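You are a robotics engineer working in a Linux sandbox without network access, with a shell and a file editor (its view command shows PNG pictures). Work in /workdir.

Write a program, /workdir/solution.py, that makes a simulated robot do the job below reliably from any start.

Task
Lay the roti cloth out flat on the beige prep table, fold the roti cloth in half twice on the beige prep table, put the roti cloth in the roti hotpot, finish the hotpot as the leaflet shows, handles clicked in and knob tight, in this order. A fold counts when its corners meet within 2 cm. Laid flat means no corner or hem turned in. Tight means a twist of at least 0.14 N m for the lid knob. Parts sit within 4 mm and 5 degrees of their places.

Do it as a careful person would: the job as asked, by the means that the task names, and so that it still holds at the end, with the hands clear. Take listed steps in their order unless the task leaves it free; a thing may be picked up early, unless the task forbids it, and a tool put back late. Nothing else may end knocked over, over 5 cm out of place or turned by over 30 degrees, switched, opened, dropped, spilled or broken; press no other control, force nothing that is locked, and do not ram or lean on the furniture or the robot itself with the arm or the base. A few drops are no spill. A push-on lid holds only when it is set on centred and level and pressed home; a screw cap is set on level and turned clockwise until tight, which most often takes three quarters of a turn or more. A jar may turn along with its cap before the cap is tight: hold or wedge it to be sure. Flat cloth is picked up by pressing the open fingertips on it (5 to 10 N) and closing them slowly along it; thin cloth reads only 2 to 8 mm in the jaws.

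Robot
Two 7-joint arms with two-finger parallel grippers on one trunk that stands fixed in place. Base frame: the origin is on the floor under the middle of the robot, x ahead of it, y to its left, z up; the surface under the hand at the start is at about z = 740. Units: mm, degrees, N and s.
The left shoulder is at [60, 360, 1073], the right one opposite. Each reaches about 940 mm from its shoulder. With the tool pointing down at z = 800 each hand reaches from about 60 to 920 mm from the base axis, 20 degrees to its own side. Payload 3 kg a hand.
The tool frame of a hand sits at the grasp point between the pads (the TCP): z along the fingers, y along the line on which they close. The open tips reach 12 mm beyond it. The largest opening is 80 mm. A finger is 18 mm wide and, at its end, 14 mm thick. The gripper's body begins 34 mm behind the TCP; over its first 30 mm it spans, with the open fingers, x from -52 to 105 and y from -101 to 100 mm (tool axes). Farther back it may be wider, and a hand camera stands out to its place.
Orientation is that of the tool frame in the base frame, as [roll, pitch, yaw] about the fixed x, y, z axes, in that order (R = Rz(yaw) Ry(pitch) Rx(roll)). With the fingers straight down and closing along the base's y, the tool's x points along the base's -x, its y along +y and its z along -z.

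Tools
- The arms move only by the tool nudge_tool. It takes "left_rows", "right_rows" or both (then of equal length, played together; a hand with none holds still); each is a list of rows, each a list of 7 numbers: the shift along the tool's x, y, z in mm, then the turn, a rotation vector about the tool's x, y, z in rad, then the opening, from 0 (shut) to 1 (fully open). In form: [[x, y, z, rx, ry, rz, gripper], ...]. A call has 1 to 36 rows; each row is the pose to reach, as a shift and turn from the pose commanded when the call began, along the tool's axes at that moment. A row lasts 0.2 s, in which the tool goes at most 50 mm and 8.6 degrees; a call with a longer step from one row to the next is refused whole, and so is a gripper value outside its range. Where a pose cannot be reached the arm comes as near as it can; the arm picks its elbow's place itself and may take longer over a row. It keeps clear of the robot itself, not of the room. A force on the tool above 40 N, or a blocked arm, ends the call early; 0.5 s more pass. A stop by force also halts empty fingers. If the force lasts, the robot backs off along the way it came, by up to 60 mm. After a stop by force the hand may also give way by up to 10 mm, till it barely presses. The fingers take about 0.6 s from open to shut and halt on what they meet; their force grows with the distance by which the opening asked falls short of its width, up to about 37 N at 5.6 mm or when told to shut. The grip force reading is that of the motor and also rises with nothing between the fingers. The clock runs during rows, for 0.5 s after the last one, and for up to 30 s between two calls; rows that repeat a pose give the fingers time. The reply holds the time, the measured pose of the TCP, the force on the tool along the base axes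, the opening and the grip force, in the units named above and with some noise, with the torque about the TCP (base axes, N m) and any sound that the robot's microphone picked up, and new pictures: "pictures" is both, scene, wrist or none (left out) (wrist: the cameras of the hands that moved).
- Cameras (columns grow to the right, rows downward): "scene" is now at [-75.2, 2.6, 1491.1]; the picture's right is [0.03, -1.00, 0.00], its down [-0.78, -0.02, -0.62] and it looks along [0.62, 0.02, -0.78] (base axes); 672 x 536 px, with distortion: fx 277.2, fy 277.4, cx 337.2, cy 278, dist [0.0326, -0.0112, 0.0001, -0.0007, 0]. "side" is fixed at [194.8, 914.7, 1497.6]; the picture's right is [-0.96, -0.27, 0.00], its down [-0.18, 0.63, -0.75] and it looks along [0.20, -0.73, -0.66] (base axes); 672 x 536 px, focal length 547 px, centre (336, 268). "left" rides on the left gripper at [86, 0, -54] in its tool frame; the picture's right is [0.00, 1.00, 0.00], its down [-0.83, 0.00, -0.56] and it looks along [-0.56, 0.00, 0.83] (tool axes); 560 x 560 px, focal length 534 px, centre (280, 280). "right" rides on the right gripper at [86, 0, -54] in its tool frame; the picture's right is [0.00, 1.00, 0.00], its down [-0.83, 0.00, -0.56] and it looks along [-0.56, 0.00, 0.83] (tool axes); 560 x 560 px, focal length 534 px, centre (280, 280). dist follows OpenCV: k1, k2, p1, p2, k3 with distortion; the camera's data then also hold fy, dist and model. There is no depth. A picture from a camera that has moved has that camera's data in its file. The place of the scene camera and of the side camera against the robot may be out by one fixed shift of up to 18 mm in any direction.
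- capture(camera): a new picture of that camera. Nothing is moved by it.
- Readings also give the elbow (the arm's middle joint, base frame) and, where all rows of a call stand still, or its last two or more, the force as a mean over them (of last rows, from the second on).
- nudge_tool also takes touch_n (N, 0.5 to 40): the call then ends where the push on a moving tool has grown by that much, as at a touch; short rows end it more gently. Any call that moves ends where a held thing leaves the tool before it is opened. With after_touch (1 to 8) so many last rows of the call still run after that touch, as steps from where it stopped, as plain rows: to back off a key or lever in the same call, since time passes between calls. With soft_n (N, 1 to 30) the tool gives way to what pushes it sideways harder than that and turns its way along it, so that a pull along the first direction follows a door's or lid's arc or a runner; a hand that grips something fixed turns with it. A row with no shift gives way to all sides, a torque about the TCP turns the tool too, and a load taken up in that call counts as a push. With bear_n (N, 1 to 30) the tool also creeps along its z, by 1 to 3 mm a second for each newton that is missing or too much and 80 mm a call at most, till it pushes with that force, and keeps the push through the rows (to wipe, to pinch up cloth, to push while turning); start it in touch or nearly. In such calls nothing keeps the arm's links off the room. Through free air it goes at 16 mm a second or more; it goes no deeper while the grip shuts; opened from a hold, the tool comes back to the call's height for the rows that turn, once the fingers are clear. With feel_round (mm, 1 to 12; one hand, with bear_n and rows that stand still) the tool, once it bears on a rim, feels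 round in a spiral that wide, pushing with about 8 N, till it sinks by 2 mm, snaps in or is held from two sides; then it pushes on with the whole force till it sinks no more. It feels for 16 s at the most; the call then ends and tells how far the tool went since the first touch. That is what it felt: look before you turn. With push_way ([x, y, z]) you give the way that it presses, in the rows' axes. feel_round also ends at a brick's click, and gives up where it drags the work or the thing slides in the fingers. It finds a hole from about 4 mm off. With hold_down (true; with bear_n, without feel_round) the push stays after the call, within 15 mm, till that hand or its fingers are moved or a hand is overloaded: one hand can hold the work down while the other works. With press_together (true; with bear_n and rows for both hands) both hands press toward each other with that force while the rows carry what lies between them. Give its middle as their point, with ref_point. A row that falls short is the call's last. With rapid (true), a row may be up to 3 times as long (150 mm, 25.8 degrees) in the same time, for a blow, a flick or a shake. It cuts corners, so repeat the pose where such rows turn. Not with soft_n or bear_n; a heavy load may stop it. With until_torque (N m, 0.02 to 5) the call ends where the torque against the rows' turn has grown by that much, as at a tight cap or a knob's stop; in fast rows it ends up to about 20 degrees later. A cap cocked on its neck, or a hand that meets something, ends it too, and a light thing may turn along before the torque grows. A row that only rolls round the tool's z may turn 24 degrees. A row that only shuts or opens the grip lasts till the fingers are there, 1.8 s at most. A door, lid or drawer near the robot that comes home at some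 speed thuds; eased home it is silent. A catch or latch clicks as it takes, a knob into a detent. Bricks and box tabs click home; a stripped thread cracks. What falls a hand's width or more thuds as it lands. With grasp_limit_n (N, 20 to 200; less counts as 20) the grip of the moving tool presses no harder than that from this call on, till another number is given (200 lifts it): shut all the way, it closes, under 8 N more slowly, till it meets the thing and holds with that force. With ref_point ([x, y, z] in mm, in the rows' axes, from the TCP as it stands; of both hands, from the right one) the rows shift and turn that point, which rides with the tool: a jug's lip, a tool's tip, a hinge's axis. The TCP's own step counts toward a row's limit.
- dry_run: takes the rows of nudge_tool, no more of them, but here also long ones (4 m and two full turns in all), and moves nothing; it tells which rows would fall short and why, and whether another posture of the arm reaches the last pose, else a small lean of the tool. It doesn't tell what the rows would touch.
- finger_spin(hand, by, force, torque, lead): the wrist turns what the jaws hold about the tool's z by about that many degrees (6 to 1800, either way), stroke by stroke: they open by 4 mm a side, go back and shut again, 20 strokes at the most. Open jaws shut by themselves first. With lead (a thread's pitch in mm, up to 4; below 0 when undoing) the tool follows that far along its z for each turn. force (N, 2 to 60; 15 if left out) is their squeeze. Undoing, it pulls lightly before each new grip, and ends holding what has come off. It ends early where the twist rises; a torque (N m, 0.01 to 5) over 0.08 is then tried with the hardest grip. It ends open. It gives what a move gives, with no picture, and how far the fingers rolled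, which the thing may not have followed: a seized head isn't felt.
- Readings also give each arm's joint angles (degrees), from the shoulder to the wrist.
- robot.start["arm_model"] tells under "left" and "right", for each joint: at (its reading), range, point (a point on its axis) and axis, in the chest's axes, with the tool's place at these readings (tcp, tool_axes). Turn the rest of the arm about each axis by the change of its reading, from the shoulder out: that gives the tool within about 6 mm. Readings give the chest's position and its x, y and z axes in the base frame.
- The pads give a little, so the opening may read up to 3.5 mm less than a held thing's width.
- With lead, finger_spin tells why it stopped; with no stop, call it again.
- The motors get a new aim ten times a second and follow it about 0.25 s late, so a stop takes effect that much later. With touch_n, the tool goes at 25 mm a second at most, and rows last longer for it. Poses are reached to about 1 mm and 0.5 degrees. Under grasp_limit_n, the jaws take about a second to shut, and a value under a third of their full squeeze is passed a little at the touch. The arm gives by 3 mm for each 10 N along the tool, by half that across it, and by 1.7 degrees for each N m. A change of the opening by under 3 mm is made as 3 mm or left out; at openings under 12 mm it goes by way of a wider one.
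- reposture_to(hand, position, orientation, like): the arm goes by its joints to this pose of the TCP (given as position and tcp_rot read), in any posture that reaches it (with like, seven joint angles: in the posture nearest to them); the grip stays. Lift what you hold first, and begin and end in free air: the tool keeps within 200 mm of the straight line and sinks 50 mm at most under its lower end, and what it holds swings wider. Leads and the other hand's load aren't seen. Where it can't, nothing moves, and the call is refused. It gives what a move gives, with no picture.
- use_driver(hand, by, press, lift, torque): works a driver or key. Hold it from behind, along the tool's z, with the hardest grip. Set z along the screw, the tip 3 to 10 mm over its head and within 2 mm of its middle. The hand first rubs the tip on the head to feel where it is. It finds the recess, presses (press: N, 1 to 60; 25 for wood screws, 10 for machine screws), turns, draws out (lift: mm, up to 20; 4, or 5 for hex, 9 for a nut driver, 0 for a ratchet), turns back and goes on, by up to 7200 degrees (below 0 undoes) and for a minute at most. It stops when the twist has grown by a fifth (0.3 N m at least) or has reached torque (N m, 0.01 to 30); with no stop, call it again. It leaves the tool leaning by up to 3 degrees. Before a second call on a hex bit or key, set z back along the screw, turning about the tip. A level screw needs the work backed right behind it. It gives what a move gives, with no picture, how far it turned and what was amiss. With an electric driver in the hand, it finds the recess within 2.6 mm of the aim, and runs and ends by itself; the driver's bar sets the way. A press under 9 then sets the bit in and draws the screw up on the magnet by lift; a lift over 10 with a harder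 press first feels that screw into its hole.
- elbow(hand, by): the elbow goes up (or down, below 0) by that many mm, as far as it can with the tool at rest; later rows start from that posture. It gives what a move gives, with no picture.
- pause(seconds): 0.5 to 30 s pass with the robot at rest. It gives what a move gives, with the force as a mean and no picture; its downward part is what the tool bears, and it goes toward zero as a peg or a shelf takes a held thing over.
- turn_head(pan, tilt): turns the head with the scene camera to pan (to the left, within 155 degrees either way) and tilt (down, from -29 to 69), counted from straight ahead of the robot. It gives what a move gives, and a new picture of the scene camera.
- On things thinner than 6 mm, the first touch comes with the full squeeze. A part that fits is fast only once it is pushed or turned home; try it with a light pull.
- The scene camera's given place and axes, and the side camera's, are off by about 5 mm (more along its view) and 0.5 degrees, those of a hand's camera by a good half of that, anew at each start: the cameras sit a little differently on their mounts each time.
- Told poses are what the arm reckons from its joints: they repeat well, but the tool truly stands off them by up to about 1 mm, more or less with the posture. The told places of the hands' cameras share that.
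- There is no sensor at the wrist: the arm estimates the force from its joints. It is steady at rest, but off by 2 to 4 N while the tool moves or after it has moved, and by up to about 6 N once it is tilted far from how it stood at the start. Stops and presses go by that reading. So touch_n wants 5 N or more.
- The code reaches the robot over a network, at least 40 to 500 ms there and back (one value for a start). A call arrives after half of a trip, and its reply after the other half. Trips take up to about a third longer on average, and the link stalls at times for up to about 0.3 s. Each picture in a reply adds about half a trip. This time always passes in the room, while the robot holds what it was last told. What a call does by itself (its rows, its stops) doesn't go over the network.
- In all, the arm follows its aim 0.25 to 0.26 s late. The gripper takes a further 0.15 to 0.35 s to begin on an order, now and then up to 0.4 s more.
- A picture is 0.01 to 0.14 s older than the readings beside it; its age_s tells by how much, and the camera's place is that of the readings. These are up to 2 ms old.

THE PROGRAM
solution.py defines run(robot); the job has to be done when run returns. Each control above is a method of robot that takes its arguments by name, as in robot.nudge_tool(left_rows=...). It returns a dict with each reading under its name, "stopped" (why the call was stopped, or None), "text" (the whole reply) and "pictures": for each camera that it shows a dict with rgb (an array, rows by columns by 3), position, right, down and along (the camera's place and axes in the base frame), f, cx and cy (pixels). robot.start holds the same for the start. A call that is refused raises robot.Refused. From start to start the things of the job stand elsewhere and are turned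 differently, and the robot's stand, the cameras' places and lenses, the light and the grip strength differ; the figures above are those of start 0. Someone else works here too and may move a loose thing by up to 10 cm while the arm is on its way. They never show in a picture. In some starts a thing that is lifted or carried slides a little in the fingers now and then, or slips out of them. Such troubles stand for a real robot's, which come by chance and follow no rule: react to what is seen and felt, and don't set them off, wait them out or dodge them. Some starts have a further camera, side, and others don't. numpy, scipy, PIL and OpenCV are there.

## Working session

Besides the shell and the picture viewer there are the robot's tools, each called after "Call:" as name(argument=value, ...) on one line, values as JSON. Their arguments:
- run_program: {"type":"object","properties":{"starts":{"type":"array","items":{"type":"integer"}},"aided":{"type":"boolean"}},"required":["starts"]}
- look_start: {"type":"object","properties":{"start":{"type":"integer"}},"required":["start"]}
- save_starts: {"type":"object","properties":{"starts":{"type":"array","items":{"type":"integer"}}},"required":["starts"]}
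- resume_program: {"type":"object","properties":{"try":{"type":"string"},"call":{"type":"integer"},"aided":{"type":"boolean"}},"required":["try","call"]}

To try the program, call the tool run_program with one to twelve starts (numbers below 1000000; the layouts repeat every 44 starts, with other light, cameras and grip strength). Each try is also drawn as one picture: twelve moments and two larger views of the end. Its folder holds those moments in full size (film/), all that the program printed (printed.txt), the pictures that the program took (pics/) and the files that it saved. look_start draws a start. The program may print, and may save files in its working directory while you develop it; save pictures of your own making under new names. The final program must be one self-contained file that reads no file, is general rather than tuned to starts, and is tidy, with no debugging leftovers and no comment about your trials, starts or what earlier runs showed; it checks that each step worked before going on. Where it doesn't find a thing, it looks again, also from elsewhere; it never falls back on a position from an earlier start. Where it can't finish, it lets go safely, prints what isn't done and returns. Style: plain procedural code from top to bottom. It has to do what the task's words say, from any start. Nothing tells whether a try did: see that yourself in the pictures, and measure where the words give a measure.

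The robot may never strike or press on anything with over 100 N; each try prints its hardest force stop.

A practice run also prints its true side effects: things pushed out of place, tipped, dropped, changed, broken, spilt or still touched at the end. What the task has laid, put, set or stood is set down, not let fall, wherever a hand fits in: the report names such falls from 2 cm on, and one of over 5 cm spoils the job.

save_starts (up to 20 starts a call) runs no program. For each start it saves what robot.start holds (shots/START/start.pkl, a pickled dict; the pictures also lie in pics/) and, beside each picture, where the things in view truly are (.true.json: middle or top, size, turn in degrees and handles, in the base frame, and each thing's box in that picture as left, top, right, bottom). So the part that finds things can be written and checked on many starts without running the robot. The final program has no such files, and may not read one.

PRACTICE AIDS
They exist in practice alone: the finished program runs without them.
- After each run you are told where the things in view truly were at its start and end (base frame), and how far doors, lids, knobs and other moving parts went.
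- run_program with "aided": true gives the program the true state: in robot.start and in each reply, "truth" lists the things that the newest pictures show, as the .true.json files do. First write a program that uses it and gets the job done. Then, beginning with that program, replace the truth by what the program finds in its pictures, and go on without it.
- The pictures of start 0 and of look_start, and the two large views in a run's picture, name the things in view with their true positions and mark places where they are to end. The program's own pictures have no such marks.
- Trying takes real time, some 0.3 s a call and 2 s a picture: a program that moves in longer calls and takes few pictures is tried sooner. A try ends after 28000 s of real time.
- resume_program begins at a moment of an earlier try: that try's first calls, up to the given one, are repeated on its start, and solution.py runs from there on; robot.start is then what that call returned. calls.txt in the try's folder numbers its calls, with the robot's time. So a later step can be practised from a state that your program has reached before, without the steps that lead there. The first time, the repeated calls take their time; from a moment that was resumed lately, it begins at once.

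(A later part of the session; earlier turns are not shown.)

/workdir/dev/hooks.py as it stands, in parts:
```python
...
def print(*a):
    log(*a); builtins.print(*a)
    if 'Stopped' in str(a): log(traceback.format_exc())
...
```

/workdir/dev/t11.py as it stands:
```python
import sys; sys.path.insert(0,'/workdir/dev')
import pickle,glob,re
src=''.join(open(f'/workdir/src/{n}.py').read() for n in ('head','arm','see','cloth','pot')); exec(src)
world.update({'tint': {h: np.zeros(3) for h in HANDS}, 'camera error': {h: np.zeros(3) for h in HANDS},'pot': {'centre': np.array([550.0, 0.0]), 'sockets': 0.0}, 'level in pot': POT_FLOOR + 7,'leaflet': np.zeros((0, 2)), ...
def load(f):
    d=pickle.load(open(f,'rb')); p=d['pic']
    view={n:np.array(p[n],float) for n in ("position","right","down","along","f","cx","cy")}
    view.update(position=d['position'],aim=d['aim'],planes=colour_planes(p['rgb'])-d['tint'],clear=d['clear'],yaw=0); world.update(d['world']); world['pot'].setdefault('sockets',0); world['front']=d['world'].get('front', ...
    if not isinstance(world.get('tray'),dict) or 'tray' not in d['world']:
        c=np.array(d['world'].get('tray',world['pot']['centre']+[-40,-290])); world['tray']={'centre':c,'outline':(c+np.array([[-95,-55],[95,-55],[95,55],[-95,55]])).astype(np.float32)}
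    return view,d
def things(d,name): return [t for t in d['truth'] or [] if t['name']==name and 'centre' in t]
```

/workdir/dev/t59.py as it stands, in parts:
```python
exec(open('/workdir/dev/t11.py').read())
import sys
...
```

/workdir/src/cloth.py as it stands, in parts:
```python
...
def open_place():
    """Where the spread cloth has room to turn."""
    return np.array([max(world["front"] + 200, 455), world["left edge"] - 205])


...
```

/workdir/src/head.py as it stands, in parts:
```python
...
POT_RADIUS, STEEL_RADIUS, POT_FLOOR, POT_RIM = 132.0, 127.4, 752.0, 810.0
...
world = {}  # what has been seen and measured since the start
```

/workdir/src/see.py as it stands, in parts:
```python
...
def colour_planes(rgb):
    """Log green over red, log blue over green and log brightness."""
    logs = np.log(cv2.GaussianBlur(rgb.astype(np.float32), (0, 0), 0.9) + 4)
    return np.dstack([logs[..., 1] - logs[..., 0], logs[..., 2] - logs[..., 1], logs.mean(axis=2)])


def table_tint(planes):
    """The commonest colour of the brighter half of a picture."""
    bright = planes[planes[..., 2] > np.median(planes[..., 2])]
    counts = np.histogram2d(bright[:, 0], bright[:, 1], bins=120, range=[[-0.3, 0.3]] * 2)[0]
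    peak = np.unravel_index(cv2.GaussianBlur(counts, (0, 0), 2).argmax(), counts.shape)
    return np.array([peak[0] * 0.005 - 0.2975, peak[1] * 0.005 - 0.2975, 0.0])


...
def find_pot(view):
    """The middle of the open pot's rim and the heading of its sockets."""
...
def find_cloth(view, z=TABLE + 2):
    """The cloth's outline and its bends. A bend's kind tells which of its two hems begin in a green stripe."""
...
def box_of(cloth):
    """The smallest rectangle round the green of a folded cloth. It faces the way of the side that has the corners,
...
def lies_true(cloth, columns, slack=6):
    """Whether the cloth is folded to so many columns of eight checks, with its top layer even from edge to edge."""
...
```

View /workdir/pics/m320.png

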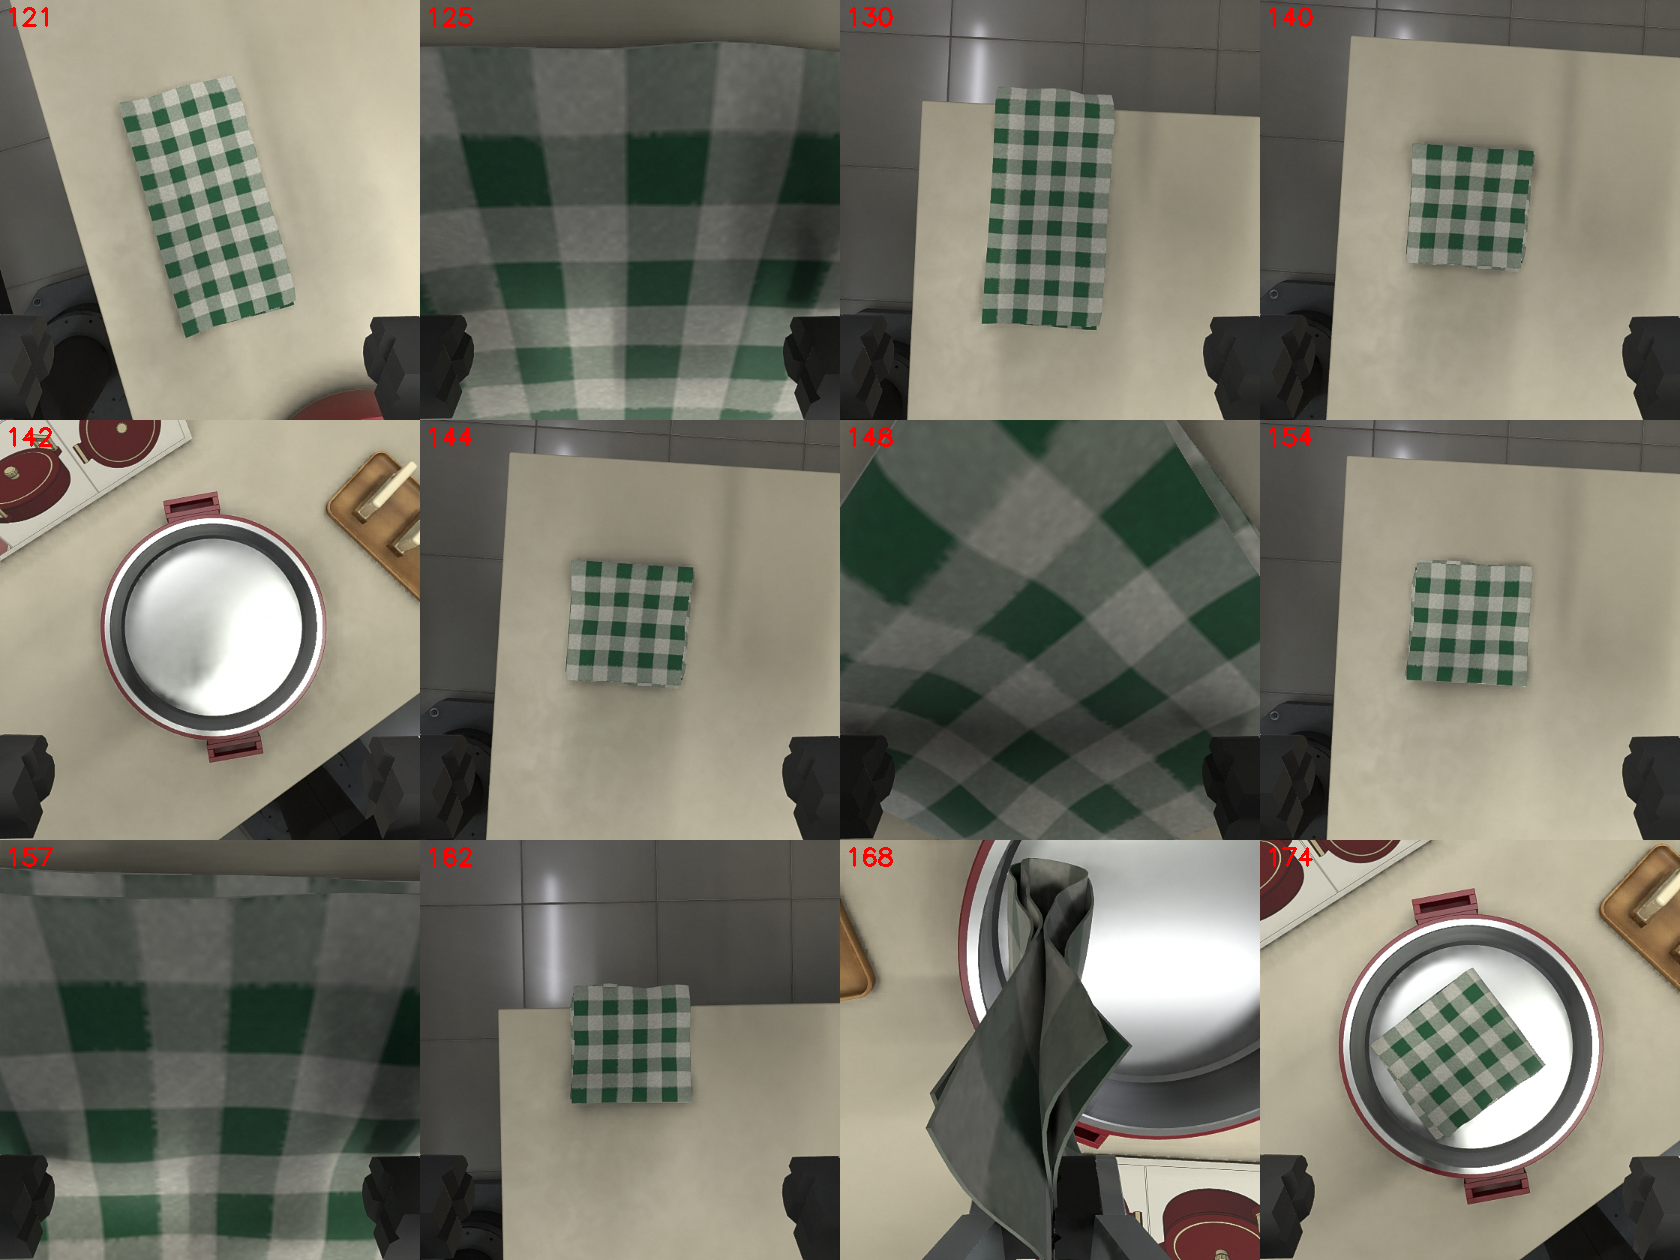

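```bash
cd /workdir && cat > dev/t61.py <<'E'
exec(open('/workdir/dev/t11.py').read())
import json
from multiprocessing import Pool
def getview(f,tint):
    j=json.load(open(f[:-4]+'.json')); rgb=cv2.imread(f)[:,:,::-1]
    v={n:np.array(j[n],float) for n in ("position","right","down","along","f","cx","cy")}
    v['planes']=colour_planes(rgb)-tint; v['clear']=np.ones((560,560),np.uint8); return v
def one(r):
    fs=sorted(glob.glob(r+'/pics/*_left.png')); tint=table_tint(getview(fs[1],0)['planes'])
    v=getview(fs[-1],tint); v['aim']=v['position'][:2]; world['front']=200; world['left edge']=900
    pot=find_pot(v)
    if pot is None: return r,None
    v['position'][2]-=(v['position'][2]-POT_RIM)*(1-STEEL_RADIUS/pot['radius']); world['pot']=pot; world['cloth faces']=180.
    c=find_cloth(v,POT_FLOOR+7); b=box_of(c)
    cv2.imwrite('/workdir/pics/pot_'+r[-3:]+'.png',cv2.imread(fs[-1])[140:420,140:420])
    return r[-12:],round(b['length'],1),round(b['width'],1),round(float(np.linalg.norm(np.subtract(*b['ends']))),1),[bool(lies_true(c,8,s)) for s in (4,6,8,12)]
rs=sorted(glob.glob('/workdir/runs/108_start*')+[r for r in glob.glob('/workdir/runs/106_start*') if '280' not in r])
with Pool(2) as p:
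    for x in p.map(one,rs): print(x)
ims=[cv2.resize(cv2.imread(f'/workdir/pics/pot_{s}.png'),(560,560),interpolation=cv2.INTER_CUBIC) for s in (320,338,311)]
cv2.imwrite('/workdir/pics/m320.png',np.hstack(ims))
E
head -c 400 runs/108_start320/pics/174_left.json; timeout 100 python3 dev/t61.py
```

```text
{"position": [533.9, -62.8, 1211.0], "right": [-0.5997, -0.8002, 0.0051], "down": [-0.8003, 0.5997, -0.0001], "along": [-0.003, -0.0041, -1.0], "f": 533.8, "cx": 280.0, "cy": 280.0, "age_s": 0.049}('106_start264', 134.0, 136.0, 125.6, [True, True, True, True])
('106_start266', 134.4, 134.2, 128.0, [True, True, True, True])
('106_start268', 133.9, 135.8, 127.3, [True, True, True, True])
('106_start271', 133.7, 139.3, 127.6, [True, True, True, True])
('106_start274', 138.5, 135.8, 92.9, [True, True, True, True])
('106_start277', 136.0, 135.0, 127.7, [True, True, True, True])
('106_start283', 131.9, 138.8, 124.3, [True, True, True, True])
('/106_start40', 134.8, 136.9, 93.7, [True, True, True, True])
('/106_start41', 132.7, 135.2, 126.5, [True, True, True, True])
('/106_start42', 132.2, 136.5, 115.7, [True, True, True, True])
('/106_start43', 134.8, 137.9, 126.3, [True, True, True, True])
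('108_start309', 135.2, 137.6, 107.8, [True, True, True, True])
('108_start311', 133.2, 136.0, 126.9, [True, True, True, True])
('108_start313', 134.1, 138.1, 124.4, [True, True, True, True])
('108_start317', 133.1, 136.0, 101.0, [True, True, True, True])
('108_start320', 141.0, 138.0, 124.2, [True, True, True, True])
('108_start322', 131.2, 136.3, 98.9, [True, True, True, True])
('108_start328', 134.1, 137.4, 108.9, [True, True, True, True])
('108_start331', 134.2, 137.1, 129.3, [True, True, True, True])
('108_start335', 134.2, 135.3, 100.2, [True, True, True, True])
('108_start338', 132.0, 140.0, 124.4, [True, True, True, True])
('108_start342', 135.5, 138.1, 129.4, [True, True, True, True])
('108_start368', 133.8, 138.0, 123.1, [True, True, True, True])
```

View /workdir/pics/m320.png

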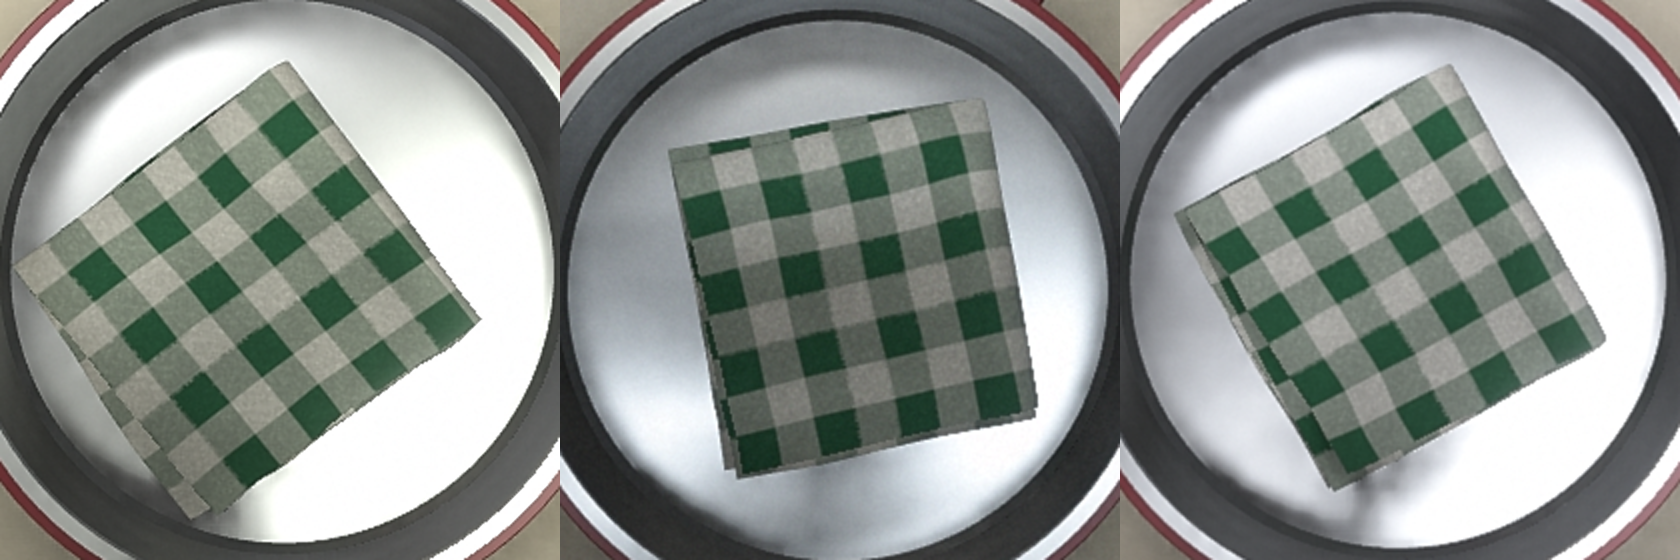

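View /workdir/runs/108_start331/film.png

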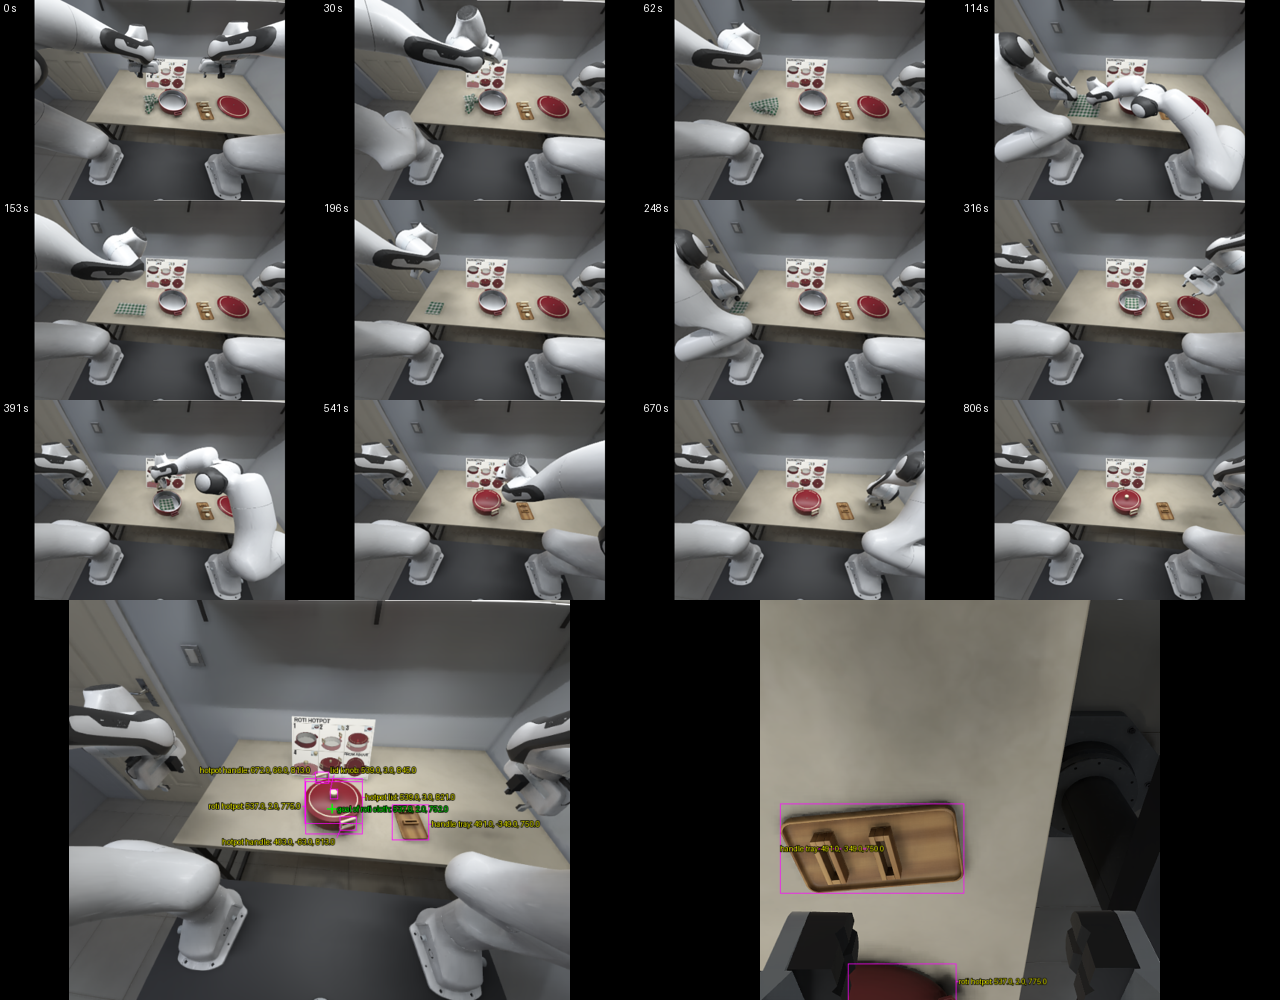

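```bash
cd /workdir && cmp solution.py runs/108_start342/solution.py && echo same as run; python3 dev/lint.py; grep -n '^import\|^from\|print(' solution.py; grep -nci 'debug\|start[0-9]\|trial\|truth\|todo' solution.py; python3 - <<'E'
import glob,cv2,numpy as np
fs=sorted(glob.glob('/workdir/runs/108_start331/pics/*_right.png'))[1:]
print(len(fs)); fs=fs[4:28]
ims=[cv2.putText(cv2.resize(cv2.imread(f),(280,280)),f[-13:-10],(5,25),0,.8,(0,0,255),2) for f in fs]
while len(ims)%6: ims.append(ims[0]*0)
cv2.imwrite('/workdir/pics/m331.png',np.vstack([np.hstack(ims[i:i+6]) for i in range(0,len(ims),6)]))
E
```

```text
same as run
unused top set()
long []
8:import itertools
9:from collections import namedtuple
11:import cv2
12:import numpy as np
13:from scipy import ndimage, optimize
14:from scipy.spatial.distance import cdist
15:from scipy.spatial.transform import Rotation
1121:        print("The cloth is not as it should be, so it is spread and folded anew.")
1292:        print(f"The {name} {'is not seated' if carried else 'did not arrive in the fingers'}, so it is taken anew.")
1477:        print(f"Stopped: {reason}. Not done: {'; '.join(to_do)}.")
1481:    print("The cloth lies folded in the hotpot, and the hotpot is finished.")
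0
32
```

View /workdir/pics/m331.png

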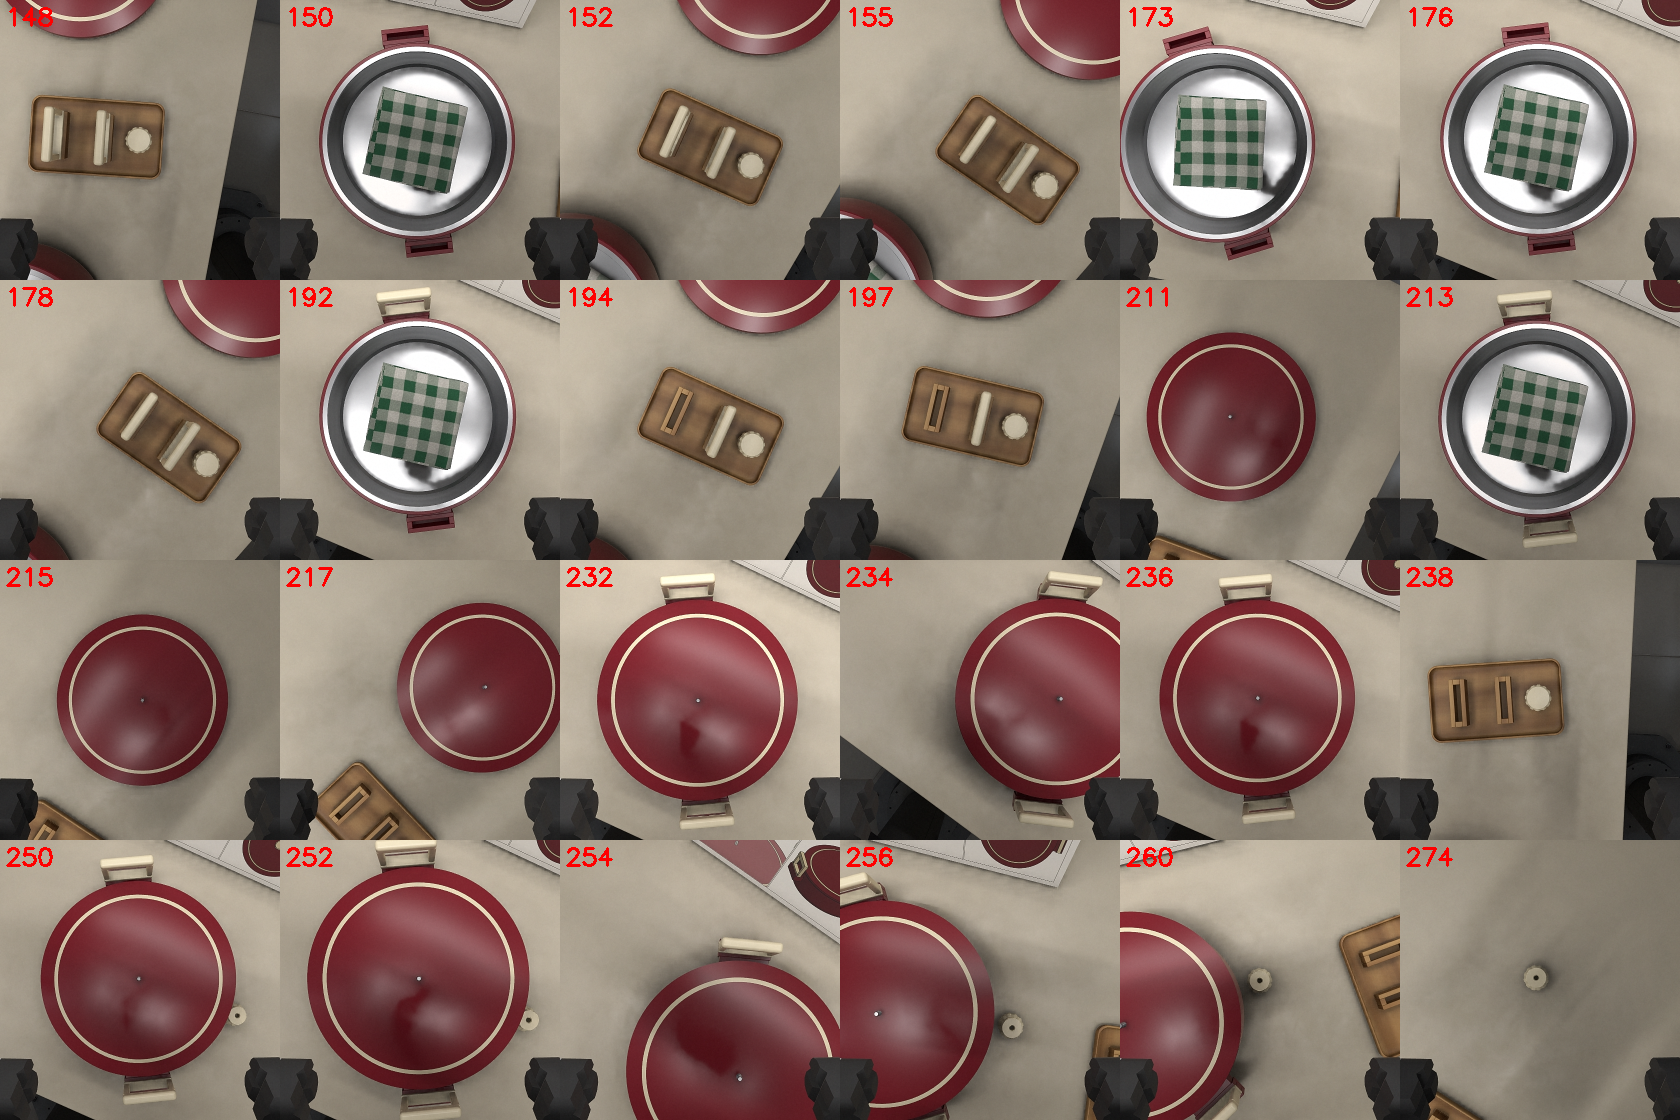

